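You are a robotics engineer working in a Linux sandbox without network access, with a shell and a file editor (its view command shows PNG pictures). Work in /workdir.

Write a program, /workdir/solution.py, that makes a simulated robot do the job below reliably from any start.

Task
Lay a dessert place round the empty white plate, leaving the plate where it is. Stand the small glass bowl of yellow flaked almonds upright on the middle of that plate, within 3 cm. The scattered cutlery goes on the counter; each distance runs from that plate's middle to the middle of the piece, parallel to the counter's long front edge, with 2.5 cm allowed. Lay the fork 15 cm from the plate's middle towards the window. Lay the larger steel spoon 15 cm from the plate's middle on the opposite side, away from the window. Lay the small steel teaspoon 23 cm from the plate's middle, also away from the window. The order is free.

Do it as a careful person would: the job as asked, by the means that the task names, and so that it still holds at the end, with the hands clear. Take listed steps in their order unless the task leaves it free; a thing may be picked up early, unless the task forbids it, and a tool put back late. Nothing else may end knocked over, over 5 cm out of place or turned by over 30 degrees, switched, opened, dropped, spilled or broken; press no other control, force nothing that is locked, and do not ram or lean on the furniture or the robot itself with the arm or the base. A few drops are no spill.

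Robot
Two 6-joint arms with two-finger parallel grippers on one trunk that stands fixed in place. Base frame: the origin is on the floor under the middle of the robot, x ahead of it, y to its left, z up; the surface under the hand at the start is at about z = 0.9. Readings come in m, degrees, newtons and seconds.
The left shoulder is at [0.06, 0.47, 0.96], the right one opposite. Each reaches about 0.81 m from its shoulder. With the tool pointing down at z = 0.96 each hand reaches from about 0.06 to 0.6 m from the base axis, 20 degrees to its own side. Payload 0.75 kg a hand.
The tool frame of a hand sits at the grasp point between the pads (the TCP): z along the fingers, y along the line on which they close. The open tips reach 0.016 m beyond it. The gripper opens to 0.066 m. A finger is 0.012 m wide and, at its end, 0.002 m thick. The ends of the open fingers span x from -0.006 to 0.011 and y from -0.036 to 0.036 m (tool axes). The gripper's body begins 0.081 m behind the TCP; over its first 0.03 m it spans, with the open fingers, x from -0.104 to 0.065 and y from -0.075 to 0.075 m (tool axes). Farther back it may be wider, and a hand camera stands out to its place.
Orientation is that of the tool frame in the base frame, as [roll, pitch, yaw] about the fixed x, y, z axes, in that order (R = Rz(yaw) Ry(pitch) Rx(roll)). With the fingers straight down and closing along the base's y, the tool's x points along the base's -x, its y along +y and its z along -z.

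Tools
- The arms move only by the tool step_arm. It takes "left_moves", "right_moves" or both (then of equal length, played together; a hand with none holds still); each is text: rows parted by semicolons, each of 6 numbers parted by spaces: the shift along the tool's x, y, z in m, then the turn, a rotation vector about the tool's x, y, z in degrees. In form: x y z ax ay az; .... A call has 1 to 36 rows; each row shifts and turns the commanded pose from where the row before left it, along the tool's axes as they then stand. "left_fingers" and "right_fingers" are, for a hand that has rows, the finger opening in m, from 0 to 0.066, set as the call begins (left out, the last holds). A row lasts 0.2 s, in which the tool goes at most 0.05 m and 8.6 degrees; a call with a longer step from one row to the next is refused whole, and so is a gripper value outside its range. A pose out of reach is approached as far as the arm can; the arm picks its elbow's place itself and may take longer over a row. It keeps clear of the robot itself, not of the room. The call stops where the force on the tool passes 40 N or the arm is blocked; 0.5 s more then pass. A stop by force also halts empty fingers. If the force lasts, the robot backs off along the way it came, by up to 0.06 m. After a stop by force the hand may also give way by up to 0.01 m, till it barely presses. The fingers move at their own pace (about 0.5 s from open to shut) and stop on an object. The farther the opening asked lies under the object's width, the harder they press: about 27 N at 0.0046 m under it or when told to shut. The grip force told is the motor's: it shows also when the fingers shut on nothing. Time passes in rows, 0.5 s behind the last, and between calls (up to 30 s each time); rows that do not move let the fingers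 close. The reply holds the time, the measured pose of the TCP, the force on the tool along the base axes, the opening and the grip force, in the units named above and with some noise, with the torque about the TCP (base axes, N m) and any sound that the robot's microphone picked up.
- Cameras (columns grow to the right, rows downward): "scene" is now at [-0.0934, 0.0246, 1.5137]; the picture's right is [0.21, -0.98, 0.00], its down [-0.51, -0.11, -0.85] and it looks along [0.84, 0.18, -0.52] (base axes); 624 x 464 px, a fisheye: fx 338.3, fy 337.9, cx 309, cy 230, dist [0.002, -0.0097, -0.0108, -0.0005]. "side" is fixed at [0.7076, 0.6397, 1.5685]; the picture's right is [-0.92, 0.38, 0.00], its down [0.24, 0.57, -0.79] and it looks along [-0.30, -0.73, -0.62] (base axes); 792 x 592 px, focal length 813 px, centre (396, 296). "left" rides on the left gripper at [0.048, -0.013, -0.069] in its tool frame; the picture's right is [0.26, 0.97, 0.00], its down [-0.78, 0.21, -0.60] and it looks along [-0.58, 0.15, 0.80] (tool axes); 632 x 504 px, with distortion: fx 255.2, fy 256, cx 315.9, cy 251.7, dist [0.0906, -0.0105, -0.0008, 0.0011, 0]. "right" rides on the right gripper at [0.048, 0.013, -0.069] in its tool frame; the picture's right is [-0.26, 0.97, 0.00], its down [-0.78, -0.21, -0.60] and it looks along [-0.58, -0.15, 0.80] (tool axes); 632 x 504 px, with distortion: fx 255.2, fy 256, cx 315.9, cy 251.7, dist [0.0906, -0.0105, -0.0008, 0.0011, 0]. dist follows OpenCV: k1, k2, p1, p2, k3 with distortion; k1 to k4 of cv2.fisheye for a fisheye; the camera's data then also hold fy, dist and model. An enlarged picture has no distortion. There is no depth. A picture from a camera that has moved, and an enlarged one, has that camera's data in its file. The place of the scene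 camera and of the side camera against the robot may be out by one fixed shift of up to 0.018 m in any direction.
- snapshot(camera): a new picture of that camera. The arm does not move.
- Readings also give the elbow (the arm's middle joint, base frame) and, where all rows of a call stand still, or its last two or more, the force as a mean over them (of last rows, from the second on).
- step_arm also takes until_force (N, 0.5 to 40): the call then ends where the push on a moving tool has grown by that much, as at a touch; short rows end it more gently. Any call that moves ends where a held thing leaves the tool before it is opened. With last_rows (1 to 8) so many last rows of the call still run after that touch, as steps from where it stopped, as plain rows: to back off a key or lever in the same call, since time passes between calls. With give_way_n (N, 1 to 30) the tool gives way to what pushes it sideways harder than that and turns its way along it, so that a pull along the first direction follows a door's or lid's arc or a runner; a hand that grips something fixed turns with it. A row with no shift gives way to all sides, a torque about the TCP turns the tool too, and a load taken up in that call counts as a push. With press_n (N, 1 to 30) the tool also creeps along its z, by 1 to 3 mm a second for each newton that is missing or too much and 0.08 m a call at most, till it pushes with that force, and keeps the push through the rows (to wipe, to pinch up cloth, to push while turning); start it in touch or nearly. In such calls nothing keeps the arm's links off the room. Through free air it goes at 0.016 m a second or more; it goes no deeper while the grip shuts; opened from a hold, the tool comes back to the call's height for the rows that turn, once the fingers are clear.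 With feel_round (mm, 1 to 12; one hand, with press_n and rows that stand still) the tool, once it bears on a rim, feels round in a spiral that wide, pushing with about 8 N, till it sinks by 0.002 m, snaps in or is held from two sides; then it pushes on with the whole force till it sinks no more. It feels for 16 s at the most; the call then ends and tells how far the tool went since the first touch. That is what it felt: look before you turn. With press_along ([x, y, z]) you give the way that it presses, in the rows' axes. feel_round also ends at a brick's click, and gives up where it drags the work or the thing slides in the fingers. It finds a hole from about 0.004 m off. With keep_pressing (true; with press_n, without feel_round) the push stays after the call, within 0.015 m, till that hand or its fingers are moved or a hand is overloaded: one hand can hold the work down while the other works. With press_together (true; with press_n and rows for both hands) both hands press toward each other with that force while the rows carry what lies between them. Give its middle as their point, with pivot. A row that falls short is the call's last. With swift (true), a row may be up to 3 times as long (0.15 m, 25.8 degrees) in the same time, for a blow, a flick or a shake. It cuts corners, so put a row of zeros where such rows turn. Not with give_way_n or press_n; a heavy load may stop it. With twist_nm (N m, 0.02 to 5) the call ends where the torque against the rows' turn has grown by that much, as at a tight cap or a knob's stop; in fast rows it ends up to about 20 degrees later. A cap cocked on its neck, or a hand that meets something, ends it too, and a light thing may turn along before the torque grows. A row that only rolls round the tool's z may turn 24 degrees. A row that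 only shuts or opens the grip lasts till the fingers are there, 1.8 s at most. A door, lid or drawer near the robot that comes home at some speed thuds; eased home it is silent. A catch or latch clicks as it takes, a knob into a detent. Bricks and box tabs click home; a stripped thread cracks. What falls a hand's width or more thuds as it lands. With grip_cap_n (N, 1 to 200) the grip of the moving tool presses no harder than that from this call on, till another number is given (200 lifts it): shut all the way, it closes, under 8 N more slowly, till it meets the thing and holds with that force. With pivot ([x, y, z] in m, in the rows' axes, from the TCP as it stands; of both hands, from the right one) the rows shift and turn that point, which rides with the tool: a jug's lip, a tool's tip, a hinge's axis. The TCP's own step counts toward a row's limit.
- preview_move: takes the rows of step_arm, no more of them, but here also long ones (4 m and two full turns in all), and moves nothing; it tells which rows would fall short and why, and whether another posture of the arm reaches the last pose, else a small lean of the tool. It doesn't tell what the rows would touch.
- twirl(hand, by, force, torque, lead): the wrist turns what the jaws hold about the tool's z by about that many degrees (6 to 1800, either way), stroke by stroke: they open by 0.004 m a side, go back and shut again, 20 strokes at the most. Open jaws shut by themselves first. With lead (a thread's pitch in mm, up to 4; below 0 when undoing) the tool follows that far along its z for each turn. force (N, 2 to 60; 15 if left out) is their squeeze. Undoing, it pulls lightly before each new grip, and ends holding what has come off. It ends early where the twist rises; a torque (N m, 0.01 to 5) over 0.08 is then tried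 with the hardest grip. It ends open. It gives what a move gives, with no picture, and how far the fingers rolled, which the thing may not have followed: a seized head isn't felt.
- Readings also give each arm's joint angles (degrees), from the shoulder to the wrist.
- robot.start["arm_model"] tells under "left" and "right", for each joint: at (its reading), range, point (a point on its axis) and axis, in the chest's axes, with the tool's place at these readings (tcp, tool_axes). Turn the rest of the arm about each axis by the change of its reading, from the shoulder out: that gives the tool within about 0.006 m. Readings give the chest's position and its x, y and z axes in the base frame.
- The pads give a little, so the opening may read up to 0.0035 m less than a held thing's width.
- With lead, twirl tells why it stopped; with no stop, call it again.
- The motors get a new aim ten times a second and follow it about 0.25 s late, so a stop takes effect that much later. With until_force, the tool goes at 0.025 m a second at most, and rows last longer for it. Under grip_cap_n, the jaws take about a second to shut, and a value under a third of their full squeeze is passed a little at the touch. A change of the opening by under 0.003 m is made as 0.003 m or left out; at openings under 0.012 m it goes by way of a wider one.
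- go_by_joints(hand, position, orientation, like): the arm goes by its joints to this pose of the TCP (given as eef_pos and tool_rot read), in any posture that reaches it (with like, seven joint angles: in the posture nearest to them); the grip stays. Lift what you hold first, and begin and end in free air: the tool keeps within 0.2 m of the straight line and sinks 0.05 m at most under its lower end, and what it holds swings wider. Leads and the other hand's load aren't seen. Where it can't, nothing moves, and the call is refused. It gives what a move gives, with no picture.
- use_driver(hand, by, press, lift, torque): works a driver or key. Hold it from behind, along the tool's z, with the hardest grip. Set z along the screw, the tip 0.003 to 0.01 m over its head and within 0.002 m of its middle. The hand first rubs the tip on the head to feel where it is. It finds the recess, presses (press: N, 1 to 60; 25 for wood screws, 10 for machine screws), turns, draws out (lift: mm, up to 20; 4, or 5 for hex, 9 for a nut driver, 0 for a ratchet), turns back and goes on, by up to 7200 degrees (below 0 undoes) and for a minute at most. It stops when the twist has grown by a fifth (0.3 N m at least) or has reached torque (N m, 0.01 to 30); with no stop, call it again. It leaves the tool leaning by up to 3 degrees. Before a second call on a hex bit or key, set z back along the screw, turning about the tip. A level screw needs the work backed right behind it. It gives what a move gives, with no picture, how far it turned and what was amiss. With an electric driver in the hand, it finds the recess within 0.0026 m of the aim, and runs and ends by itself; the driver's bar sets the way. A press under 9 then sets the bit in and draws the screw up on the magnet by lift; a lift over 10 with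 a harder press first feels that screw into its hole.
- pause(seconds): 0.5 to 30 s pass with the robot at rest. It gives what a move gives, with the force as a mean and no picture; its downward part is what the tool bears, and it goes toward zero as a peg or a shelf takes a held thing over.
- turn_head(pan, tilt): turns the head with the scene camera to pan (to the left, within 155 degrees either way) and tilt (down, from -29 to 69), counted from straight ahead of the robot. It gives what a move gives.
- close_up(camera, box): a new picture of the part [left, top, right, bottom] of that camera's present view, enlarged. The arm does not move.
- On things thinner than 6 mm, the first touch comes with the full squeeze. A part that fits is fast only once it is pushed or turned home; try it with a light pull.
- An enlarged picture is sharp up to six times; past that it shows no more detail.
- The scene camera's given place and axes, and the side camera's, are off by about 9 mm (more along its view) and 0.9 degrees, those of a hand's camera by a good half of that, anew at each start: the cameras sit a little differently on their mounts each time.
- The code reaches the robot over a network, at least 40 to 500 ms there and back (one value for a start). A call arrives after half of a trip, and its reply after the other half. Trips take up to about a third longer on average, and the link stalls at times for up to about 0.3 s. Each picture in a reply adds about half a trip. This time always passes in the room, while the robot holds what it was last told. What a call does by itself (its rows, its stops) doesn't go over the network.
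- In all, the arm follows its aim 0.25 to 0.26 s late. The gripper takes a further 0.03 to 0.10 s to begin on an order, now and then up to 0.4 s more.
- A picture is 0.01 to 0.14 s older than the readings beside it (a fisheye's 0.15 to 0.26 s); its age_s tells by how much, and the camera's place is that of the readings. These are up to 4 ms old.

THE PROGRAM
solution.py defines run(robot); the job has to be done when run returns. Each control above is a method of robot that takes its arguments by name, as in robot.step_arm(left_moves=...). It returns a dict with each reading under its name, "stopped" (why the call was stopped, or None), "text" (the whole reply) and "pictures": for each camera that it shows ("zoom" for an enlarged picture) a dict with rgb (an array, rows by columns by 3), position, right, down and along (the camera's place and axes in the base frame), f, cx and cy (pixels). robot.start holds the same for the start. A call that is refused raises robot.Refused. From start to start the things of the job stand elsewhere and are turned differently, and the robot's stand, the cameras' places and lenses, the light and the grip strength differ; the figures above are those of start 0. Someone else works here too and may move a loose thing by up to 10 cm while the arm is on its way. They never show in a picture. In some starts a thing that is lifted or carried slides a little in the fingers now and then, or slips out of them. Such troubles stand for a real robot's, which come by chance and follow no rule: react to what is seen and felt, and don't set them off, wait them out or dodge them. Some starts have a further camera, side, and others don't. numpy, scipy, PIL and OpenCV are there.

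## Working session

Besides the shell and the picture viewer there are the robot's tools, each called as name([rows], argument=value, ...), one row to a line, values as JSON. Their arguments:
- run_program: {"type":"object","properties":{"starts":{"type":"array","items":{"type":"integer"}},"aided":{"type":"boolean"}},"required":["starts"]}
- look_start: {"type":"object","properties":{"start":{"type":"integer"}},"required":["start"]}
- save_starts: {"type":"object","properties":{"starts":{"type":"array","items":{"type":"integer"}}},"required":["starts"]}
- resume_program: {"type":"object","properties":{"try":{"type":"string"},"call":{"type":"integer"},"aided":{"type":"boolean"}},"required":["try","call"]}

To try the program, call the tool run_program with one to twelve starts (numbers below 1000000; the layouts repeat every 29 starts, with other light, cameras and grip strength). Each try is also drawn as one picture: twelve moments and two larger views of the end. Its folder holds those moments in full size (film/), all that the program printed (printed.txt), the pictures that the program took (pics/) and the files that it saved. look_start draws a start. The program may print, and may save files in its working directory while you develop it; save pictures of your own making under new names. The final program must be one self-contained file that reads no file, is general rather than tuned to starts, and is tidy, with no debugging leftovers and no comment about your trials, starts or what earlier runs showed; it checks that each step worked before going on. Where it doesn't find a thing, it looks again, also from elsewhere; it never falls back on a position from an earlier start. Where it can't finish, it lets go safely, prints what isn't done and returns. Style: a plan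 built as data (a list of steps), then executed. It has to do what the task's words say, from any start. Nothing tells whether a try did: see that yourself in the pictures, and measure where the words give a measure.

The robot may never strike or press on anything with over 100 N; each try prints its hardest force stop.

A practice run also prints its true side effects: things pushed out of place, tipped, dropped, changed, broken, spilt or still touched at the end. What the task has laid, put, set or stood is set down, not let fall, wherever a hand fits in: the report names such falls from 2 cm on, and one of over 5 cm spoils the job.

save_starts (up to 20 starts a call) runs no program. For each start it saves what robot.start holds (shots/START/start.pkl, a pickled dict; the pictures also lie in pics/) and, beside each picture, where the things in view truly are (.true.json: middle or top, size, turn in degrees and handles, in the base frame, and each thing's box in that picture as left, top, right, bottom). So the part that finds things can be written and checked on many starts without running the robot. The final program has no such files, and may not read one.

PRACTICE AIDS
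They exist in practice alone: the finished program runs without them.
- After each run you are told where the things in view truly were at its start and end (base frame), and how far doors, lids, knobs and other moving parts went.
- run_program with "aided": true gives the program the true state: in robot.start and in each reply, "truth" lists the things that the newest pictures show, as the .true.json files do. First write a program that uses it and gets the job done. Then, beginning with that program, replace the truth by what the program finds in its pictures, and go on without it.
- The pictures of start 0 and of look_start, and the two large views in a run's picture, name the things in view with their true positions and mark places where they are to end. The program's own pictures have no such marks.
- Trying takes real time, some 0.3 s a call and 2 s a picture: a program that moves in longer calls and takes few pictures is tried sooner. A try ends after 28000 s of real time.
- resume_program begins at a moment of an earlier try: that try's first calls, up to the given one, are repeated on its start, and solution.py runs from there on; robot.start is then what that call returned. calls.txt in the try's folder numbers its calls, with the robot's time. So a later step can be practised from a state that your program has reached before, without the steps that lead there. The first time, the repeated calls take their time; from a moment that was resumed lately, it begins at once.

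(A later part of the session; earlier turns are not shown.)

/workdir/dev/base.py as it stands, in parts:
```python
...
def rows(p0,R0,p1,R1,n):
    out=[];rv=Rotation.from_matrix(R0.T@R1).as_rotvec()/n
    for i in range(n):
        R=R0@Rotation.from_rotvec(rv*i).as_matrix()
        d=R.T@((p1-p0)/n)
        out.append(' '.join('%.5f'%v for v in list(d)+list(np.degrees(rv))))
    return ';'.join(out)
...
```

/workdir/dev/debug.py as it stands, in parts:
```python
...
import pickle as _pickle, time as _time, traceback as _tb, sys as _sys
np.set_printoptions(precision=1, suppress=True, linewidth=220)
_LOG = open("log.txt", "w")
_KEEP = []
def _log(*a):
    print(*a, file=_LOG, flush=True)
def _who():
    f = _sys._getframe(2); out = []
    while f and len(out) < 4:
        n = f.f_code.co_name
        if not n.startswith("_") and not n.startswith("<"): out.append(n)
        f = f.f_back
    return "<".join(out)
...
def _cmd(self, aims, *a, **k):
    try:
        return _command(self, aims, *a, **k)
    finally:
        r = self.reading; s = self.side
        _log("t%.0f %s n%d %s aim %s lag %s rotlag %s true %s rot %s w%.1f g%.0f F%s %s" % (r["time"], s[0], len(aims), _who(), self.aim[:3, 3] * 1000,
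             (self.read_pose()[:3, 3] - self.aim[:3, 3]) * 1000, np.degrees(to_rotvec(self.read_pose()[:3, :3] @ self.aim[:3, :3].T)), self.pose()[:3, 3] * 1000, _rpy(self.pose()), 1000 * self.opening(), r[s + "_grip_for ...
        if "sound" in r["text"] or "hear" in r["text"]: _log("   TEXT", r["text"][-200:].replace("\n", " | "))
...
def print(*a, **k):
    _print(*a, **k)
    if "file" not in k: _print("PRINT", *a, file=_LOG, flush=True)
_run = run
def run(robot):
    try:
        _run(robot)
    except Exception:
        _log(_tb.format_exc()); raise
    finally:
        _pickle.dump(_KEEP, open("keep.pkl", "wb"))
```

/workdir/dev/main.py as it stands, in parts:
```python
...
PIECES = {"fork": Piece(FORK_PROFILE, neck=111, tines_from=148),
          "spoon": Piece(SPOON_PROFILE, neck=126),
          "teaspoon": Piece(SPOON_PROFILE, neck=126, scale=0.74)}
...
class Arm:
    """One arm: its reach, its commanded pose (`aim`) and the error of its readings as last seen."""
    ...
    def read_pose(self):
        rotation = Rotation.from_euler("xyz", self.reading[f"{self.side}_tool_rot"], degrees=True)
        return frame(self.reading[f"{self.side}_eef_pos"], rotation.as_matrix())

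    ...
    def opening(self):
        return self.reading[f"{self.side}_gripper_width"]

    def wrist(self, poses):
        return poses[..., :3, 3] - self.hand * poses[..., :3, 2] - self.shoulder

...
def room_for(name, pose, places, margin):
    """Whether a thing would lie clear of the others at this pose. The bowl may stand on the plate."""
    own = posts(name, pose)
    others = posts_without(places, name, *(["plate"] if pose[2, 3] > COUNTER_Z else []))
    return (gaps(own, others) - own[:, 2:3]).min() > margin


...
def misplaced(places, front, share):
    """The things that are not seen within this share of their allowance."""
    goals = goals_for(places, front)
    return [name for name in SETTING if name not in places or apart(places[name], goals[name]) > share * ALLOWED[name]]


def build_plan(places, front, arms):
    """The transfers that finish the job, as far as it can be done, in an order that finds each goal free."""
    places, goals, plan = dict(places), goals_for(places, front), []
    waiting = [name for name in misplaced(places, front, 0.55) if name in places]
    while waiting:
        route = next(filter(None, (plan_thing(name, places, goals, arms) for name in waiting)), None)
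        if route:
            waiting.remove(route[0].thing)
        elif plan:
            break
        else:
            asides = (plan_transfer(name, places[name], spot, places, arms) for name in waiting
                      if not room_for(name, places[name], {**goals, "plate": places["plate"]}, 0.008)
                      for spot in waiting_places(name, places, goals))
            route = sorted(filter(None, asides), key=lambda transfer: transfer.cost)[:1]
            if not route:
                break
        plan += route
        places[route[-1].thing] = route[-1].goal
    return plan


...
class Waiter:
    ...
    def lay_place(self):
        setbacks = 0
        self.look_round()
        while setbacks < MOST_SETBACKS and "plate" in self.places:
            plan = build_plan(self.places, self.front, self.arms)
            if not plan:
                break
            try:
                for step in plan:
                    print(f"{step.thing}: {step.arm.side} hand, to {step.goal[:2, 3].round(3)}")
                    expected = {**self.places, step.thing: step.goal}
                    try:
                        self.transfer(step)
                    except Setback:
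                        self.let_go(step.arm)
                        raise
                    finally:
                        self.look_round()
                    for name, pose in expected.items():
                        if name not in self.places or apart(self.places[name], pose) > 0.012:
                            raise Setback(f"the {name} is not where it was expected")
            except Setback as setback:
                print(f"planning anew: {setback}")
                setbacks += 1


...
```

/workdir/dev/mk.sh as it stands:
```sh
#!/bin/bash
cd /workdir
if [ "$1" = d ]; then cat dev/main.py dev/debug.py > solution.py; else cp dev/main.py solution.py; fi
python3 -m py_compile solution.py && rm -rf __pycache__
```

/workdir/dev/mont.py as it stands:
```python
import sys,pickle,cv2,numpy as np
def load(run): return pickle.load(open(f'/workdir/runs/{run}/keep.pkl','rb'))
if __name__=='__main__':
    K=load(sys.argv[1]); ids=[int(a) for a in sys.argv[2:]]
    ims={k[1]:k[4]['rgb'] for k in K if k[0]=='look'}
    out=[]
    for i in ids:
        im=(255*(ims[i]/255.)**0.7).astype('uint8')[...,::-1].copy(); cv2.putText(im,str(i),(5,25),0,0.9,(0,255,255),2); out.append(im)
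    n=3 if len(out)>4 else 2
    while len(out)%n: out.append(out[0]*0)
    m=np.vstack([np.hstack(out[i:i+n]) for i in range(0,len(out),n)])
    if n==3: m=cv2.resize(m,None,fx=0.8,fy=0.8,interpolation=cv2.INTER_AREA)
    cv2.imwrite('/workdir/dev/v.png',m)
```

```bash
cd /workdir/dev; python3 - <<'EOF'
s=open('main.py').read()
s=s.replace('''    waiting = [name for name in misplaced(places, front, 0.55) if name in places]
''','''    waiting = [name for name in misplaced(places, front, 0.55) if name in places]
    waiting += [other for other in PIECES if other in places and other not in waiting
                and not all(room_for(name, goals[name], {other: places[other]}, 0.008) for name in waiting
                            if name in PIECES)]
''')
open('main.py','w').write(s)
s=open('debug.py').read()
s=s.replace('''        r = self.reading; s = self.side
''','''        r = self.reading; s = self.side
        _KEEP.append(("cmd", s, _who(), list(aims), self.aim, self.read_pose(), r[s + "_joint angles"], self.opening(), r["time"], r[s + "_ft_force"], r[s + "_torque"], r["text"]))
''')
s=s.replace('''def run(robot):
    try:''','''def run(robot):
    _KEEP.append(("start", {k: v for k, v in robot.start.items() if k != "pictures"}))
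    try:''')
s=s.replace('np.set_printoptions(precision=1, suppress=True, linewidth=220)\n','')
s=s.replace('''def _log(*a):
    print(*a, file=_LOG, flush=True)''','''def _log(*a):
    print(*a, file=_LOG, flush=True)
np.set_printoptions(precision=1, suppress=True, linewidth=220)''')
open('debug.py','w').write(s)
EOF
sed -i 's/to {step.goal\[:2, 3\].round(3)}"/to x {step.goal[0, 3]:.3f}, y {step.goal[1, 3]:.3f}"/' main.py; ./mk.sh d
```

```text
(no output)
```

run_program(starts=[0,3,4,5,20,26])

```text
start 0: the program ran to its end; ended at 228 s after 218 calls; force stops 0; side effects: none; picture: runs/008_start0/film.png
truly, at the start (base frame, m): smoked glass bowl middle [0.689, -0.208, 0.926], turned -90.0 degrees; side plate middle [0.539, 0.091, 0.91], turned -90.0 degrees; fork middle [0.298, 0.214, 0.911], turned -75.0 degrees; kitchen counter top [0.685, -0.4, 0.9], turned -90.0 degrees; spoon middle [0.299, -0.004, 0.909], turned 70.0 degrees; teaspoon middle [0.31, -0.285, 0.907], turned -30.0 degrees; top counter drawer middle [0.482, -0.4, 0.771], slid to 0.0 (shut 0.0, open 0.475); saffron box lid middle [0.697, -0.299, 0.93], turned -92.0 degrees; saffron box middle [0.696, -0.298, 0.925], turned -92.0 degrees
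truly, at the end (base frame, m): smoked glass bowl middle [0.546, 0.094, 0.933], turned -71.0 degrees; side plate middle [0.542, 0.095, 0.91], turned -90.0 degrees; fork middle [0.538, 0.242, 0.911], turned 0.0 degrees; kitchen counter top [0.685, -0.4, 0.9], turned -90.0 degrees; spoon middle [0.54, -0.058, 0.909], turned 1.0 degrees; teaspoon middle [0.535, -0.14, 0.907], turned 1.0 degrees
truly, parts that move: top counter drawer slides from 0 (shut) to 475 (open) mm: 0 at the start, 0 to 0 on the way, 0 at the end; baking cupboard door turns from 0 (shut) to 108 (open) degrees: 0 at the start, 0 to 0 on the way, 0 at the end; second counter drawer slides from 0 (shut) to 475 (open) mm: 0 at the start, 0 to 0 on the way, 0 at the end
bowl: right hand, to x 0.375, y -0.105
bowl: left hand, to x 0.540, y 0.092
fork: left hand, to x 0.540, y 0.242
spoon: right hand, to x 0.540, y -0.058
teaspoon: right hand, to x 0.540, y -0.138
left to do: []

start 3: the program ran to its end; ended at 318 s after 260 calls; force stops 0; side effects: none; picture: runs/008_start3/film.png
truly, at the start (base frame, m): smoked glass bowl middle [0.689, -0.108, 0.926], turned -90.0 degrees; side plate middle [0.548, 0.263, 0.91], turned -90.0 degrees; fork middle [0.354, 0.292, 0.911], turned -75.0 degrees; kitchen counter top [0.685, -0.3, 0.9], turned -90.0 degrees; spoon middle [0.317, 0.036, 0.909], turned 70.0 degrees; teaspoon middle [0.497, -0.237, 0.907], turned -30.0 degrees; whisk middle [0.575, -0.63, 0.927], turned 86.0 degrees; wooden spoon middle [0.517, -0.87, 0.908], turned 92.0 degrees; hob heat dial middle [0.669, -0.88, 0.937], turned to 210.0 degrees (shut 210.0, open 0.0); fluted glass bowl middle [0.7, -0.475, 0.928], turned -83.0 degrees
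truly, at the end (base frame, m): smoked glass bowl middle [0.552, 0.263, 0.933], turned -99.0 degrees; side plate middle [0.553, 0.275, 0.91], turned -90.0 degrees; fork middle [0.55, 0.424, 0.911], turned 0.0 degrees; kitchen counter top [0.685, -0.3, 0.9], turned -90.0 degrees; spoon middle [0.548, 0.118, 0.909], turned -2.0 degrees; teaspoon middle [0.553, 0.046, 0.907], turned 0.0 degrees; whisk middle [0.575, -0.63, 0.927], turned 86.0 degrees
truly, parts that move: hob heat dial turns from 210 (shut) to 0 (open) degrees: 210 at the start, 210 to 210 on the way, 210 at the end; top counter drawer slides from 0 (shut) to 475 (open) mm: 0 at the start, 0 to 0 on the way, 0 at the end; baking cupboard door turns from 0 (shut) to 108 (open) degrees: 0 at the start, 0 to 0 on the way, 0 at the end
bowl: right hand, to x 0.410, y -0.035
planning anew: the right hand met something on its way down
bowl: left hand, to x 0.547, y 0.262
planning anew: the plate is not where it was expected
fork: left hand, to x 0.553, y 0.423
planning anew: the fork is not where it was
fork: left hand, to x 0.552, y 0.423
spoon: left hand, to x 0.551, y 0.123
planning anew: the fingers missed the spoon
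spoon: left hand, to x 0.551, y 0.123
teaspoon: right hand, to x 0.551, y 0.043
left to do: []

start 4: the program ran to its end; ended at 372 s after 304 calls; force stops 0; side effects: side plate was pushed out of place; picture: runs/008_start4/film.png
truly, at the start (base frame, m): smoked glass bowl middle [0.689, -0.258, 0.926], turned -90.0 degrees; side plate middle [0.59, 0.146, 0.91], turned -90.0 degrees; fork middle [0.331, 0.143, 0.911], turned -75.0 degrees; kitchen counter top [0.685, -0.45, 0.9], turned -90.0 degrees; spoon middle [0.456, -0.199, 0.909], turned 70.0 degrees; teaspoon middle [0.325, -0.325, 0.907], turned -30.0 degrees; whisk middle [0.575, -0.78, 0.927], turned 86.0 degrees
truly, at the end (base frame, m): smoked glass bowl middle [0.633, 0.189, 0.933], turned -88.0 degrees; side plate middle [0.637, 0.19, 0.91], turned -90.0 degrees; fork middle [0.64, 0.329, 0.911], turned 0.0 degrees; kitchen counter top [0.685, -0.45, 0.9], turned -90.0 degrees; spoon middle [0.649, 0.045, 0.909], turned 14.0 degrees; teaspoon middle [0.64, -0.037, 0.907], turned -1.0 degrees
truly, parts that move: top counter drawer slides from 0 (shut) to 475 (open) mm: 0 at the start, 0 to 0 on the way, 0 at the end; baking cupboard door turns from 0 (shut) to 108 (open) degrees: 0 at the start, 0 to 0 on the way, 0 at the end; second counter drawer slides from 0 (shut) to 475 (open) mm: 0 at the start, 0 to 0 on the way, 0 at the end
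bowl: right hand, to x 0.410, y -0.035
bowl: left hand, to x 0.588, y 0.147
planning anew: the plate is not where it was expected
bowl: left hand, to x 0.636, y 0.192
fork: left hand, to x 0.636, y 0.342
spoon: right hand, to x 0.445, y -0.105
spoon: left hand, to x 0.636, y 0.042
teaspoon: right hand, to x 0.636, y -0.038
left to do: []

start 5: the program ran to its end; ended at 339 s after 250 calls; force stops 0; side effects: none; picture: runs/008_start5/film.png
truly, at the start (base frame, m): smoked glass bowl middle [0.689, -0.209, 0.926], turned -90.0 degrees; side plate middle [0.502, 0.113, 0.91], turned -90.0 degrees; fork middle [0.346, 0.16, 0.911], turned -75.0 degrees; kitchen counter top [0.685, -0.4, 0.9], turned -90.0 degrees; spoon middle [0.463, -0.116, 0.909], turned 70.0 degrees; teaspoon middle [0.427, -0.294, 0.907], turned -30.0 degrees; whisk middle [0.575, -0.73, 0.927], turned 86.0 degrees; wooden spoon middle [0.517, -0.97, 0.908], turned 92.0 degrees; fluted glass bowl middle [0.7, -0.575, 0.928], turned -83.0 degrees
truly, at the end (base frame, m): smoked glass bowl middle [0.509, 0.112, 0.933], turned -37.0 degrees; side plate middle [0.502, 0.113, 0.91], turned -90.0 degrees; fork middle [0.497, 0.267, 0.911], turned 0.0 degrees; kitchen counter top [0.685, -0.4, 0.9], turned -90.0 degrees; spoon middle [0.501, -0.035, 0.909], turned -1.0 degrees; teaspoon middle [0.499, -0.114, 0.907], turned -1.0 degrees
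truly, parts that move: top counter drawer slides from 0 (shut) to 475 (open) mm: 0 at the start, 0 to 0 on the way, 0 at the end; baking cupboard door turns from 0 (shut) to 108 (open) degrees: 0 at the start, 0 to 0 on the way, 0 at the end; second counter drawer slides from 0 (shut) to 475 (open) mm: 0 at the start, 0 to 0 on the way, 0 at the end
bowl: right hand, to x 0.503, y 0.110
fork: left hand, to x 0.504, y 0.260
planning anew: the fork is not where it was expected
spoon: right hand, to x 0.501, y -0.040
teaspoon: right hand, to x 0.500, y -0.120
fork: left hand, to x 0.503, y 0.260
planning anew: the fork is not where it was
fork: left hand, to x 0.503, y 0.260
left to do: []

start 20: the program ran to its end; ended at 292 s after 204 calls; force stops 0; side effects: none; picture: runs/008_start20/film.png
truly, at the start (base frame, m): smoked glass bowl middle [0.689, -0.309, 0.926], turned -90.0 degrees; side plate middle [0.584, -0.058, 0.91], turned -90.0 degrees; fork middle [0.282, 0.157, 0.911], turned -75.0 degrees; kitchen counter top [0.685, -0.5, 0.9], turned -90.0 degrees; spoon middle [0.296, -0.162, 0.909], turned 70.0 degrees; teaspoon middle [0.539, -0.402, 0.907], turned -30.0 degrees
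truly, at the end (base frame, m): smoked glass bowl middle [0.593, -0.052, 0.933], turned -86.0 degrees; side plate middle [0.581, -0.051, 0.91], turned -90.0 degrees; fork middle [0.588, 0.088, 0.911], turned 2.0 degrees; kitchen counter top [0.685, -0.5, 0.9], turned -90.0 degrees; spoon middle [0.578, -0.204, 0.909], turned 1.0 degrees; teaspoon middle [0.581, -0.282, 0.907], turned 2.0 degrees; top counter drawer middle [0.482, -0.5, 0.771], slid to 0.0 (shut 0.0, open 0.475); fluted glass bowl middle [0.658, -0.544, 0.928], turned -90.0 degrees; window handle middle [0.524, 0.678, 1.447], turned to 0.0 degrees (shut 0.0, open 90.0)
truly, parts that move: window handle turns from 0 (shut) to 90 (open) degrees: 0 at the start, 0 to 0 on the way, 0 at the end; top counter drawer slides from 0 (shut) to 475 (open) mm: 0 at the start, 0 to 0 on the way, 0 at the end; baking cupboard door turns from 0 (shut) to 108 (open) degrees: 0 at the start, 0 to 0 on the way, 0 at the end; second counter drawer slides from 0 (shut) to 475 (open) mm: 0 at the start, 0 to 0 on the way, 0 at the end
bowl: right hand, to x 0.587, y -0.053
fork: left hand, to x 0.587, y 0.097
spoon: right hand, to x 0.588, y -0.203
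planning anew: the spoon is not where it was
spoon: right hand, to x 0.585, y -0.196
teaspoon: right hand, to x 0.585, y -0.276
left to do: []

start 26: the program ran to its end; ended at 278 s after 222 calls; force stops 0; side effects: none; picture: runs/008_start26/film.png
truly, at the start (base frame, m): smoked glass bowl middle [0.689, -0.308, 0.926], turned -90.0 degrees; side plate middle [0.552, -0.075, 0.91], turned -90.0 degrees; fork middle [0.344, 0.027, 0.911], turned -75.0 degrees; kitchen counter top [0.685, -0.5, 0.9], turned -90.0 degrees; spoon middle [0.362, -0.276, 0.909], turned 70.0 degrees; teaspoon middle [0.503, -0.39, 0.907], turned -30.0 degrees; top counter drawer middle [0.482, -0.5, 0.771], slid to 0.0 (shut 0.0, open 0.475); saffron box lid middle [0.697, -0.399, 0.93], turned -92.0 degrees; saffron box middle [0.696, -0.398, 0.925], turned -92.0 degrees; fluted glass bowl middle [0.659, -0.543, 0.928], turned -90.0 degrees; grape middle [0.729, -0.362, 0.927], turned -90.0 degrees; grape middle [0.735, -0.384, 0.933], turned -90.0 degrees; grape middle [0.725, -0.415, 0.914], turned -90.0 degrees; grape middle [0.731, -0.381, 0.914], turned -90.0 degrees; apple middle [0.73, -0.452, 0.944], turned -90.0 degrees
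truly, at the end (base frame, m): smoked glass bowl middle [0.529, -0.04, 0.933], turned -71.0 degrees; side plate middle [0.53, -0.042, 0.91], turned -88.0 degrees; fork middle [0.529, 0.112, 0.911], turned 0.0 degrees; kitchen counter top [0.685, -0.5, 0.9], turned -90.0 degrees; spoon middle [0.535, -0.191, 0.909], turned 0.0 degrees; teaspoon middle [0.53, -0.27, 0.907], turned -1.0 degrees; top counter drawer middle [0.482, -0.5, 0.771], slid to 0.0 (shut 0.0, open 0.475); banana middle [0.65, 0.52, 0.919], turned 0.0 degrees; window handle middle [0.524, 0.679, 1.447], turned to 0.0 degrees (shut 0.0, open 90.0); fluted glass bowl middle [0.659, -0.543, 0.928], turned -90.0 degrees
truly, parts that move: top counter drawer slides from 0 (shut) to 475 (open) mm: 0 at the start, 0 to 0 on the way, 0 at the end; window handle turns from 0 (shut) to 90 (open) degrees: 0 at the start, 0 to 0 on the way, 0 at the end; baking cupboard door turns from 0 (shut) to 108 (open) degrees: 0 at the start, 0 to 0 on the way, 0 at the end; second counter drawer slides from 0 (shut) to 475 (open) mm: 0 at the start, 0 to 0 on the way, 0 at the end
bowl: right hand, to x 0.554, y -0.076
planning anew: the plate is not where it was expected
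bowl: right hand, to x 0.532, y -0.043
fork: left hand, to x 0.532, y 0.107
spoon: right hand, to x 0.532, y -0.193
teaspoon: right hand, to x 0.532, y -0.273
left to do: []
```

```bash
cd /workdir/runs; short(){ sed -e 's/<transfer<lay_place<run//; s/<transfer<lay_place//; s/<transfer//; s/follow<//; s/rotlag \[[^]]*\] //; s/  */ /g; s/\[ /[/g' | cut -c1-200; }; for s in 4 26; do echo == $s; awk '/PRINT bowl/{n++} /PRINT planning/{exit} n>=1' 008_start$s/log.txt | grep -v "park\|SURVEY" | short | tail -n 42; done
```

```text
== 4
t36 r n3 nudge<rise<take aim [636.9 -266.6 972.1] lag [-0.3 -0.5 -6.8] true [633.8 -268.7 967.4] rot [-15.8 -17.5 98.6] w3.4 g33 F[-21. -7.1 -6.3] 
t42 r n24 carry aim [365. -16. 979.5] lag [-0.4 -2.1 -10. ] true [361.8 -19.7 971.6] rot [-19.6 -13.7 69.3] w3.4 g33 F[-11. -23.4 -7.2] 
 LOOK #8 put ok shift [-7.2 0.2 1.5] turn [-0.8 1.5 3.7] true [357.4 -17.9 971. ] 0.4s
t43 r n2 go<put aim [369.5 -16.2 975.3] lag [-2.3 -1.4 -7.8] true [360. -17.4 969. ] rot [-18.2 -12.6 69.1] w3.4 g33 F[-4.2 -7.7 0.5] 
 LOOK #9 put ok shift [-6.8 0.9 1.5] turn [-1.1 1.5 3.6] true [360.4 -16.7 969. ] 0.4s
t45 r n2 go<put aim [371. -17.6 963.2] lag [-2.4 -0.7 -13.8] true [361.8 -17.4 950.9] rot [-18.8 -12.7 69.2] w3.4 g33 F[4.9 10.6 3.2] 
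t46 r n1 nudge<sink_to_touch<put aim [371. -17.6 960.2] lag [-1.9 -0.7 -13.7] true [362.3 -17.4 948. ] rot [-18.7 -12.8 69.3] w3.4 g33 F[4. 10.7 3.2] 
t47 r n1 nudge<sink_to_touch<put aim [371. -17.6 957.2] lag [-1.8 -0.7 -12.7] true [362.4 -17.4 946. ] rot [-18.8 -12.9 69.1] w3.4 g33 F[3.7 9.7 3. ] 
t48 r n1 nudge<sink_to_touch<put aim [371. -17.6 954.2] lag [-1.8 -0.6 -11. ] true [362.4 -17.3 944.7] rot [-18.7 -13. 69.1] w3.4 g33 F[2.8 8.4 3.8] 
t49 r n1 nudge<sink_to_touch<put aim [371. -17.6 951.2] lag [-1.7 -0.4 -9.6] true [362.5 -17.1 943.1] rot [-18.9 -13.3 69.2] w3.4 g33 F[6.8 19.4 9.9] 
t50 r n1 nudge<sink_to_touch<put aim [371. -17.6 957.4] lag [-2. -0.9 -15.3] true [362.2 -17.6 943.6] rot [-19. -13.1 69.2] w3.4 g33 F[-4.8 -9.1 -4.2] 
t51 r n3 grip<put aim [371. -17.6 957.4] lag [-1.4 -1.8 -15.4] true [362.8 -18.5 943.5] rot [-19.1 -12.9 69.3] w40.3 g0 F[-5.2 -9. -3.9] 
t52 r n4 nudge<rise<put aim [363.2 -14.7 1002.4] lag [1.9 -2.2 -18.8] true [358.3 -16. 985.1] rot [-19.2 -12.7 69. ] w40.3 g0 F[-4.5 -12.4 -6.9] 
PRINT bowl: left hand, to x 0.588, y 0.147
t71 l n18 go<take aim [344.7 -12.2 1069.6] lag [-0.6 1.2 3.4] true [344.1 -11. 1073. ] rot [11.3 -16.7 -108.8] w65.9 g0 F[-12. 25. -12.3] 
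 LOOK #10 take ok shift [5.1 -2.6 -7.4] turn [0.2 0.6 3.2] true [349.2 -13.6 1065.6] 0.6s
t73 l n3 go<take aim [344. -11.2 1039.1] lag [-0.6 -3.2 -17.5] true [348.5 -17. 1014.2] rot [11. -12.9 -109.9] w65.9 g0 F[14.2 -29.3 7.8] 
 LOOK #11 look<take ok shift [4.9 -3. -8. ] turn [0.4 0.5 3.2] true [348.3 -17.4 1013.6] 0.5s
 NEAR bowl (array([4.2, -5.8, 0. ]), 0.0)
t75 l n2 go<take aim [352.7 -13.8 1031.2] lag [-0.6 -2.9 -17.3] true [357. -19.7 1005.9] rot [11.1 -15.1 -109.4] w65.9 g0 F[13.5 -28.8 7.3] 
 LOOK #12 look<take ok shift [4.9 -2.9 -8.2] turn [0.3 0.6 3.1] true [357. -19.6 1005.7] 0.5s
 NEAR bowl (array([0.3, 0.3, 0. ]), 0.0)
t77 l n3 go<take aim [352.5 -13.7 1006.1] lag [-0.1 -0.9 -16.7] true [357.3 -17.5 981.2] rot [10.4 -15.5 -109.2] w39.9 g0 F[13. -26.1 4.8] 
 LOOK #13 take ok shift [4.8 -3. -8.1] turn [0.3 0.6 3.1] true [357.2 -17.6 981.3] 0.5s
t79 l n3 go<take aim [358. -17.7 983.4] lag [-1.6 -0.8 1.2] true [361.2 -21.5 976.5] rot [10.3 -17.4 -108.7] w39.9 g0 F[4. -8.3 6.3] 
t81 l n4 go<take aim [362.6 -19. 953.9] lag [-1.5 -0.5 7.6] true [365.9 -22.5 953.4] rot [10.6 -16.2 -108.8] w39.9 g0 F[0.3 -2.2 6.8] 
t82 l n3 grip<take aim [362.6 -19. 953.9] lag [-1. -0.8 7.5] true [366.4 -22.8 953.3] rot [10.7 -16.4 -109. ] w3.6 g33 F[1.3 -3.1 7.4] 
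 LOOK #14 take ok shift [5.3 -2.7 -7.8] turn [0.4 0.6 3.2] true [366.9 -22.5 953.6] 0.4s
t84 l n3 nudge<rise<take aim [362.6 -19. 978.9] lag [-1.5 0.5 0.1] true [366.4 -21.2 971.2] rot [10.7 -15.5 -108.8] w3.4 g33 F[-11.1 20.6 -6.9] 
t85 l n1 nudge<rise<take aim [362.6 -19. 986.3] lag [-1.4 1.1 -0.3] true [366.5 -20.6 978.2] rot [10.8 -15.5 -108.8] w3.4 g33 F[-13. 22.4 -8.5] 
t88 l n15 carry aim [531. 149.4 1000. ] lag [-3.1 -0.6 -0.2] true [533.2 146.1 992. ] rot [12.4 -12.5 -89.6] w3.4 g34 F[-20.3 14.6 -9.2] 
 LOOK #15 put ok shift [7. 1. -7.5] turn [-0. 0.6 3. ] true [534.9 149.8 992.3] 0.4s
t90 l n2 go<put aim [530.9 147.6 991.6] lag [-0.6 1.3 3.3] true [537.3 149.9 987.4] rot [12. -12.7 -89.2] w3.4 g33 F[0.4 0. 4.1] 
 LOOK #16 put ok shift [7. 1.4 -7.4] turn [-0. 0.6 3.1] true [537.3 150.3 987.5] 0.5s
t92 l n2 go<put aim [528.3 145.1 977.9] lag [-0.1 1.2 2.9] true [535.2 147.7 973.4] rot [12.6 -12.4 -89.2] w3.4 g33 F[5.1 -2.8 5.9] 
t93 l n1 nudge<sink_to_touch<put aim [528.3 145.1 974.9] lag [1.1 1.4 3.2] true [536.4 147.9 970.7] rot [12.9 -12.4 -89.1] w3.6 g33 F[5.8 -3.3 6.5] 
t94 l n1 nudge<sink_to_touch<put aim [528.3 145.1 971.9] lag [1.1 1.2 4.4] true [536.4 147.7 968.9] rot [13. -12.5 -89.1] w3.6 g33 F[6.9 -3.8 8.2] 
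t95 l n1 nudge<sink_to_touch<put aim [528.3 145.1 968.9] lag [1.5 1. 6. ] true [536.8 147.5 967.5] rot [13. -12.6 -89.1] w3.6 g33 F[5.8 -4.1 8.2] 
t96 l n1 nudge<sink_to_touch<put aim [528.3 145.1 974. ] lag [1. 1.2 0.5] true [536.3 147.7 967.1] rot [13. -12.5 -89.1] w3.6 g33 F[-6.8 5.9 -2.3] 
t97 l n3 grip<put aim [528.3 145.1 974. ] lag [-0.1 1. -0.6] true [535.2 147.5 966. ] rot [12.9 -12.3 -89.3] w40.3 g0 F[-2. 3.1 -0.3] 
t98 l n4 nudge<rise<put aim [522. 145.1 1019. ] lag [1.7 2.8 -8.2] true [530.7 149.3 1003.4] rot [13. -11.5 -89.2] w40.3 g0 F[-10.5 10.3 -8.7] 
t100 l n1 nudge<rise<put aim [521. 145.1 1026.6] lag [1.5 2.1 -4.1] true [529.5 148.6 1015.1] rot [13.1 -11.8 -89. ] w40.3 g0 F[-7.1 6. -4.5] 
== 26
PRINT bowl: right hand, to x 0.554, y -0.076
t24 r n15 go<take aim [620.8 -294.8 1068.8] lag [-0.1 -0.7 -2.4] true [620.7 -295.5 1066.4] rot [-6.3 -21. 71. ] w66.0 g0 F[-29.3 -9.6 -14. ] 
 LOOK #3 take ok shift [0. 2.4 2.7] turn [-0.3 -1.5 -0.9] true [620.7 -293.1 1069.1] 0.5s
t26 r n3 go<take aim [623.5 -296.8 1033.8] lag [0.6 0.8 4.5] true [624.1 -293.6 1041. ] rot [-7.2 -20.8 70.9] w66.0 g0 F[7.1 3.1 8. ] 
 LOOK #4 look<take ok shift [0.8 2.3 3.1] turn [-0.4 -1.5 -0.8] true [624.9 -293.7 1041.4] 0.4s
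 NEAR bowl (array([1.2, -0.8, 0. ]), 0.0)
t28 r n3 go<take aim [628.8 -297.3 997.4] lag [1.3 0.6 5.4] true [630.9 -294.4 1005.9] rot [-6.6 -20.2 71. ] w66.0 g0 F[5.4 2.8 8.4] 
 LOOK #5 look<take ok shift [0.5 2.3 2.9] turn [-0.4 -1.5 -0.7] true [630.6 -294.4 1005.7] 0.5s
 NEAR bowl (array([-0.8, 0.2, 0. ]), 0.0)
t30 r n3 go<take aim [626.9 -297.1 971.6] lag [1.9 0.3 -2.7] true [629.3 -294.5 971.8] rot [-6.2 -19.5 70.9] w40.1 g0 F[11.9 2.9 6.4] 
 LOOK #6 take ok shift [0.5 2.7 3.1] turn [-0.3 -1.5 -0.6] true [629.3 -294.1 972. ] 0.4s
t32 r n2 go<take aim [633.8 -294.8 957.9] lag [2.3 -0.6 4.3] true [636.6 -292.7 965.3] rot [-6.9 -20.9 70.9] w40.1 g0 F[2.7 -0.7 5.2] 
t34 r n3 go<take aim [637.3 -292.6 939.6] lag [0.9 -0.5 5.1] true [638.7 -290.4 947.8] rot [-6.7 -20.3 71.1] w40.1 g0 F[6. 0.8 6.7] 
t35 r n3 grip<take aim [637.3 -292.6 939.6] lag [1.4 -0.7 2.8] true [639.2 -290.6 945.5] rot [-6.9 -20. 71.2] w2.4 g32 F[-19.4 -5.8 -0.5] 
 LOOK #7 take ok shift [0.5 2.3 3.7] turn [-0.6 -1.4 -1.1] true [639.2 -291. 946.1] 0.3s
t37 r n3 nudge<rise<take aim [637.3 -292.6 964.6] lag [0.4 -1. -2.7] true [638.2 -291.3 965.6] rot [-6.9 -18.8 70.9] w2.4 g32 F[-29.7 -9.1 -9.1] 
t38 r n1 nudge<rise<take aim [637.3 -292.6 970.1] lag [-0. -0.9 -3.2] true [637.8 -291.2 970.6] rot [-6.8 -18.7 70.8] w2.4 g32 F[-29.2 -9.6 -9.6] 
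t42 r n17 carry aim [502.8 -68.9 984.9] lag [0.6 -2.4 -4.5] true [503.9 -69. 984.1] rot [-5.4 -20.9 80.6] w2.4 g32 F[-20.6 -18.9 -8.7] 
 LOOK #8 put ok shift [-13.2 9.9 0.5] turn [-1. -3.9 -3.2] true [490.2 -61.4 980.9] 0.5s
t44 r n2 go<put aim [516. -75. 981.3] lag [-1.8 -0.7 -4.1] true [501. -65.8 977.7] rot [-5.2 -21.4 80.9] w2.4 g32 F[-23.6 -19.8 -10.2] 
 LOOK #9 put ok shift [-6.2 -1.3 10.9] turn [0. -0.6 -0.8] true [508. -77. 988.1] 0.4s
t46 r n3 go<put aim [511.2 -65.6 960.6] lag [0.2 -0.3 -4.5] true [505.2 -67.2 967. ] rot [-4.5 -20.6 80.7] w2.4 g32 F[4.3 4.4 2.5] 
t48 r n1 nudge<sink_to_touch<put aim [511.2 -65.6 957.6] lag [0.7 0.4 -1.5] true [505.7 -66.5 967. ] rot [-4.5 -20.9 80.8] w2.4 g32 F[5. 5.3 4. ] 
t48 r n1 nudge<sink_to_touch<put aim [511.2 -65.6 954.6] lag [0.5 0.2 -2.2] true [505.5 -66.7 963.3] rot [-4.5 -20.9 80.8] w2.4 g33 F[8. 6.8 6.2] 
t49 r n1 nudge<sink_to_touch<put aim [511.2 -65.6 951.6] lag [0.8 0.5 -0.8] true [505.8 -66.4 961.7] rot [-4.5 -20.9 80.7] w2.4 g32 F[7.3 6.3 5.5] 
t50 r n1 nudge<sink_to_touch<put aim [511.2 -65.6 957.3] lag [0.2 -0.2 -6.9] true [505.2 -67.1 961.3] rot [-4.5 -20.6 80.8] w2.4 g32 F[-15.9 -15.3 -6.5] 
t52 r n3 grip<put aim [511.2 -65.6 957.3] lag [-0.3 -0. -7.2] true [504.7 -66.9 961. ] rot [-4.4 -20.6 80.7] w40.5 g0 F[11. 12.1 3.6] 
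t54 r n4 nudge<rise<put aim [504.2 -69.2 1002.3] lag [1. -0.6 -27.2] true [499. -71.1 986. ] rot [-4.7 -18.7 80.7] w40.5 g0 F[-1.1 -2.1 -9.3] 
t55 r n2 nudge<rise<put aim [501.1 -70.9 1022.3] lag [1.2 -0. -26.7] true [496.1 -72.2 1006.5] rot [-4.8 -18.8 80.7] w40.5 g0 F[-1.5 -3.3 -8.5] 
```

```bash
cd /workdir/dev; python3 mont.py 008_start4 13 14 15 16; cp v.png v2.png; python3 mont.py 008_start26 6 7 8 9; python3 -c "
import cv2,numpy as np
cv2.imwrite('v.png',cv2.resize(np.hstack([cv2.imread('v2.png'),cv2.imread('v.png')]),None,fx=0.68,fy=0.68,interpolation=cv2.INTER_AREA))"
```

```text
(no output)
```

View /workdir/dev/v.png

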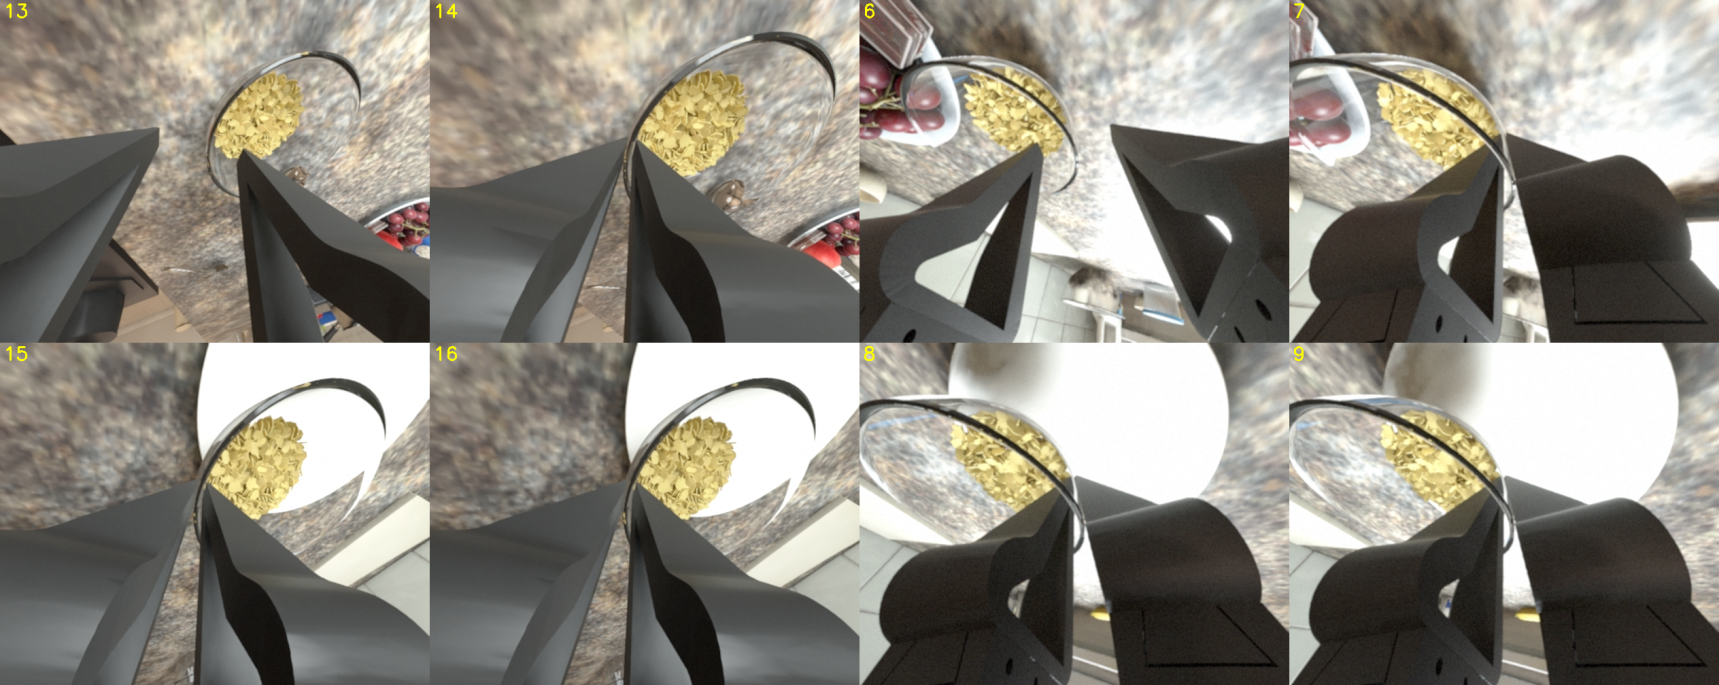

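```bash
cd /workdir/dev; cat > t13.py <<'EOF'
from mont import *
np.set_printoptions(precision=3,suppress=True,linewidth=200)
K=load('008_start4'); S=K[0][1]
for side in ('left','right'):
    m=S['arm_model'][side]
    for k,v in m.items(): print(side,k,np.array(v).tolist())
print([k for k in S])
print([k for k in K if k[0]=='cmd'][3][-1])
EOF
python3 t13.py
```

```text
left at [59.74, 10.38, 0.01, 68.34, 0.07, 101.91, 59.6]
left range [[-175.0, 175.0], [-104.0, 70.0], [0.0, 0.0], [2.0, 178.0], [-175.0, 175.0], [-105.0, 126.0], [-175.0, 175.0]]
left point [[0.06, 0.47, -0.048], [0.06, 0.47, 0.0], [0.06, 0.47, 0.0], [0.1168, 0.3727, 0.2844], [0.2156, 0.2033, 0.3235], [0.265, 0.1186, 0.343], [0.2643, 0.1195, 0.2383]]
left axis [[0.0, 0.0, -1.0], [0.8637, 0.5039, 0.0], [0.0, 0.0, 0.0], [0.8637, 0.5039, 0.0], [-0.4942, 0.8471, -0.1956], [0.8639, 0.5037, -0.0012], [0.0066, -0.0089, 0.9999]]
left slides [False, False, False, False, False, False, False]
left tcp [0.2638, 0.1204, 0.1433]
left tool_axes [[-1.0, 0.0018, 0.0058], [0.0019, 1.0, 0.0089], [-0.0058, 0.0089, -0.9999]]
right at [-46.79, -15.12, 0.0, 94.44, 0.02, 102.37, -46.75]
right range [[-175.0, 175.0], [-104.0, 70.0], [0.0, 0.0], [2.0, 178.0], [-175.0, 175.0], [-105.0, 126.0], [-175.0, 175.0]]
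right point [[0.06, -0.47, -0.0481], [0.06, -0.47, 0.0], [0.06, -0.47, 0.0], [0.0458, -0.4549, 0.3051], [0.1804, -0.5981, 0.3422], [0.2476, -0.6697, 0.3607], [0.2456, -0.6675, 0.256]]
right axis [[0.0, 0.0, 1.0], [0.7288, 0.6847, 0.0], [0.0, 0.0, 0.0], [0.7288, 0.6847, 0.0], [0.6728, -0.7162, 0.1853], [0.7288, 0.6847, 0.0004], [-0.02, 0.0218, -0.9996]]
right slides [False, False, False, False, False, False, False]
right tcp [0.2437, -0.6654, 0.1611]
right tool_axes [[-0.9998, 0.0012, 0.0192], [0.0016, 0.9998, 0.0217], [-0.0192, 0.0218, -0.9996]]
['stopped', 'text', 'time', 'left_eef_pos', 'left_tool_rot', 'left_ft_force', 'left_torque', 'left_gripper_width', 'left_grip_force', 'left_joint angles', 'left_elbow', 'right_eef_pos', 'right_tool_rot', 'right_ft_force', 'right_torque', 'right_gripper_width', 'right_grip_force', 'right_joint angles', 'right_elbow', 'chest position', 'chest axes', 'head pan, tilt', 'arm_model']
time: 25.1
left_eef_pos: [0.2817, 0.4411, 1.1574]
left_tool_rot: [-179.1, 0.0, 145.3]
left_ft_force: [4.2, -1.0, 0.6]
left_torque: [-0.08, -0.13, 0.0]
left_gripper_width: 0.0659
left_grip_force: 0.0
left_joint angles: [6.8, -22.3, 0.0, 93.4, 0.8, 109.4, -27.7]
left_elbow: [0.0021, 0.4771, 1.26]
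right_eef_pos: [0.6228, -0.2704, 1.0088]
right_tool_rot: [-161.7, 0.1, -83.8]
right_ft_force: [31.9, 12.0, 7.0]
right_torque: [-0.05, 0.42, 0.04]
right_gripper_width: 0.0659
right_grip_force: 0.1
right_joint angles: [21.0, 40.5, 0.0, 40.2, -4.6, 81.6, -75.2]
right_elbow: [0.284, -0.3841, 1.1499]
right joints allow a turn about the tool's z of: [250.0, -100.0]
chest position: [0.0001, 0.0003, 0.9601]
chest axes: [[1.0, 0.0, 0.0], [0.0, 1.0, 0.0], [0.0, 0.0, 1.0]]
head pan, tilt: [-4.9, 44.1]
```

```bash
cd /workdir/dev; cat > kin.py <<'EOF'
import numpy as np, main as M
from scipy.spatial.transform import Rotation as R
from mont import load
C=R.from_euler('y',-np.pi/2).as_matrix()   # x -> tool z
class Rb: pass
def arms(K):
    r=Rb(); r.start=K[0][1]; return {s:M.Arm(r,s) for s in ('left','right')}
def ik(a,p):
    w=a.wrist(p); d=np.linalg.norm(w); u,f=a.upper,a.fore
    h=np.arctan2(w[1],w[0])
    sh=np.arccos(np.clip((u*u+d*d-f*f)/(2*u*d),-1,1))+np.arcsin(w[2]/d)
    el=np.arccos(np.clip((d*d-u*u-f*f)/(2*u*f),-1,1))
    F=R.from_euler('ZY',[h,el-sh]).as_matrix()
    return np.array([h,-sh,el,*R.from_matrix(F.T@p[:3,:3]@C).as_euler('XYX')])
EOF
cat > t14.py <<'EOF'
from kin import *
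import sys,glob,cv2
np.set_printoptions(precision=2,suppress=True,linewidth=200)
runs=sorted(glob.glob('/workdir/runs/008_*'))
W=300;H=260
img=np.full((H*len(runs),W*6,3),255,np.uint8)
for ri,run in enumerate(runs):
  K=load(run.split('/')[-1]); A=arms(K)
  for side,a in A.items():
    q_prev=ik(a,a.aim); qr_prev=q_prev.copy(); rows=[]
    for k in K:
        if k[0]!='cmd' or k[1]!=side: continue
        Q=np.array([q_prev]+[ik(a,p) for p in k[3]]); qr=ik(a,k[5])
        # travel since last extreme
        tr=np.zeros(6)
        for j in range(6):
            up=Q[-1,j]-Q[:,j].min(); dn=Q[:,j].max()-Q[-1,j]
            tr[j]=up if dn<0.002 else -dn if up<0.002 else 0
        rows.append((np.degrees(tr),np.degrees(qr-Q[-1]),np.degrees(qr-qr_prev),k[2],k[7],np.degrees(qr)))
        q_prev=Q[-1]; qr_prev=qr
    out=[]
    for j in range(6):
        pos=[r[1][j] for r in rows if r[0][j]>0.3 and r[2][j]>0.3]; neg=[r[1][j] for r in rows if r[0][j]<-0.3 and r[2][j]<-0.3]
        out.append('+%.2f(%.2f) -%.2f(%.2f)'%(np.mean(pos),np.std(pos),np.mean(neg),np.std(neg)))
        for r in rows:
            x=int(j*W+W/2+np.clip(r[2][j],-7,7)*20); y=int(ri*H+H/2-r[1][j]*35)
            cv2.circle(img,(x,y),2,(0,0,255) if side=='left' else (255,0,0),-1)
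        cv2.line(img,(j*W,ri*H+H//2),(j*W+W-10,ri*H+H//2),(0,0,0)); cv2.line(img,(j*W+W//2,ri*H),(j*W+W//2,ri*H+H-10),(0,0,0))
    print(run[-7:],side[0],' | '.join(out))
cv2.imwrite('v.png',img[:H*4])
EOF
python3 t14.py
```

```text
_start0 l +0.57(0.70) -0.27(0.21) | +-0.79(0.30) -1.46(0.70) | +-0.19(0.25) -0.73(0.51) | +-0.42(0.35) --0.67(0.25) | +-0.31(0.28) -0.16(0.37) | +0.05(0.48) -0.30(0.15)
_start0 r +-0.14(0.09) --0.38(0.63) | +-0.41(0.55) -1.37(0.68) | +-0.52(0.42) -0.05(0.96) | +0.24(0.43) -0.35(0.22) | +-0.04(0.57) -0.44(0.30) | +-0.22(0.26) --0.15(0.41)
start20 l +0.81(0.73) -0.71(0.70) | +-0.88(0.44) -1.03(0.76) | +-0.18(0.21) --0.05(0.97) | +-0.92(0.32) --0.47(0.33) | +-0.04(0.37) -0.41(0.22) | +0.16(0.48) -0.78(0.44)
start20 r +-0.21(0.16) --0.23(0.35) | +-0.36(0.37) -1.60(0.75) | +-0.62(0.36) -0.28(0.57) | +0.05(0.31) -0.38(0.25) | +0.03(0.31) -0.67(0.33) | +-0.32(0.32) -0.02(0.34)
start26 l +0.66(0.64) -0.24(0.16) | +-0.89(0.16) -0.83(0.04) | +-0.14(0.13) -0.14(0.66) | +-0.46(0.06) --0.49(0.47) | +0.14(0.34) -0.26(0.24) | +0.29(0.37) -0.24(0.23)
start26 r +-0.13(0.11) --0.04(0.25) | +-0.06(0.43) -1.38(0.82) | +-0.73(0.50) --0.13(0.78) | +-0.33(0.21) -0.02(0.21) | +0.20(0.51) -0.60(0.28) | +-0.18(0.25) -0.15(0.19)
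_start3 l +0.37(0.58) -0.30(0.24) | +-0.51(0.32) -1.57(0.79) | +-0.53(0.47) -0.53(0.33) | +-0.19(0.43) --0.32(0.50) | +-0.28(0.27) -0.32(0.31) | +0.10(0.35) -0.48(0.36)
_start3 r +0.15(0.23) -0.56(0.26) | +0.10(0.22) -2.31(0.86) | +-0.25(0.32) -0.61(0.27) | +-1.18(0.30) --0.86(0.48) | +-0.04(0.26) -0.60(0.36) | +0.21(0.49) -0.55(0.36)
_start4 l +0.33(0.56) -0.24(0.14) | +-0.38(0.44) -1.54(0.73) | +-0.40(0.59) -0.32(0.88) | +-0.52(0.42) --0.28(0.35) | +-0.14(0.51) -0.42(0.35) | +-0.09(0.34) -0.36(0.32)
_start4 r +0.07(0.15) -0.53(0.32) | +0.08(0.31) -1.84(0.97) | +-0.04(0.38) -0.69(0.84) | +-0.80(0.06) --0.40(0.20) | +-0.34(0.32) -0.35(0.24) | +-0.07(0.25) -0.41(0.26)
_start5 l +0.40(0.58) -0.42(0.07) | +-0.48(0.56) -1.44(0.67) | +-0.14(0.32) -0.70(0.68) | +-0.92(0.26) --0.40(0.31) | +-0.46(0.21) -0.02(0.28) | +0.63(0.18) -0.37(0.18)
_start5 r +0.20(0.20) -0.86(0.51) | +0.13(0.30) -1.81(1.17) | +0.00(0.28) -1.01(0.39) | +-1.26(0.20) --0.90(0.15) | +-0.26(0.23) -0.32(0.24) | +0.21(0.18) -0.79(0.25)
```

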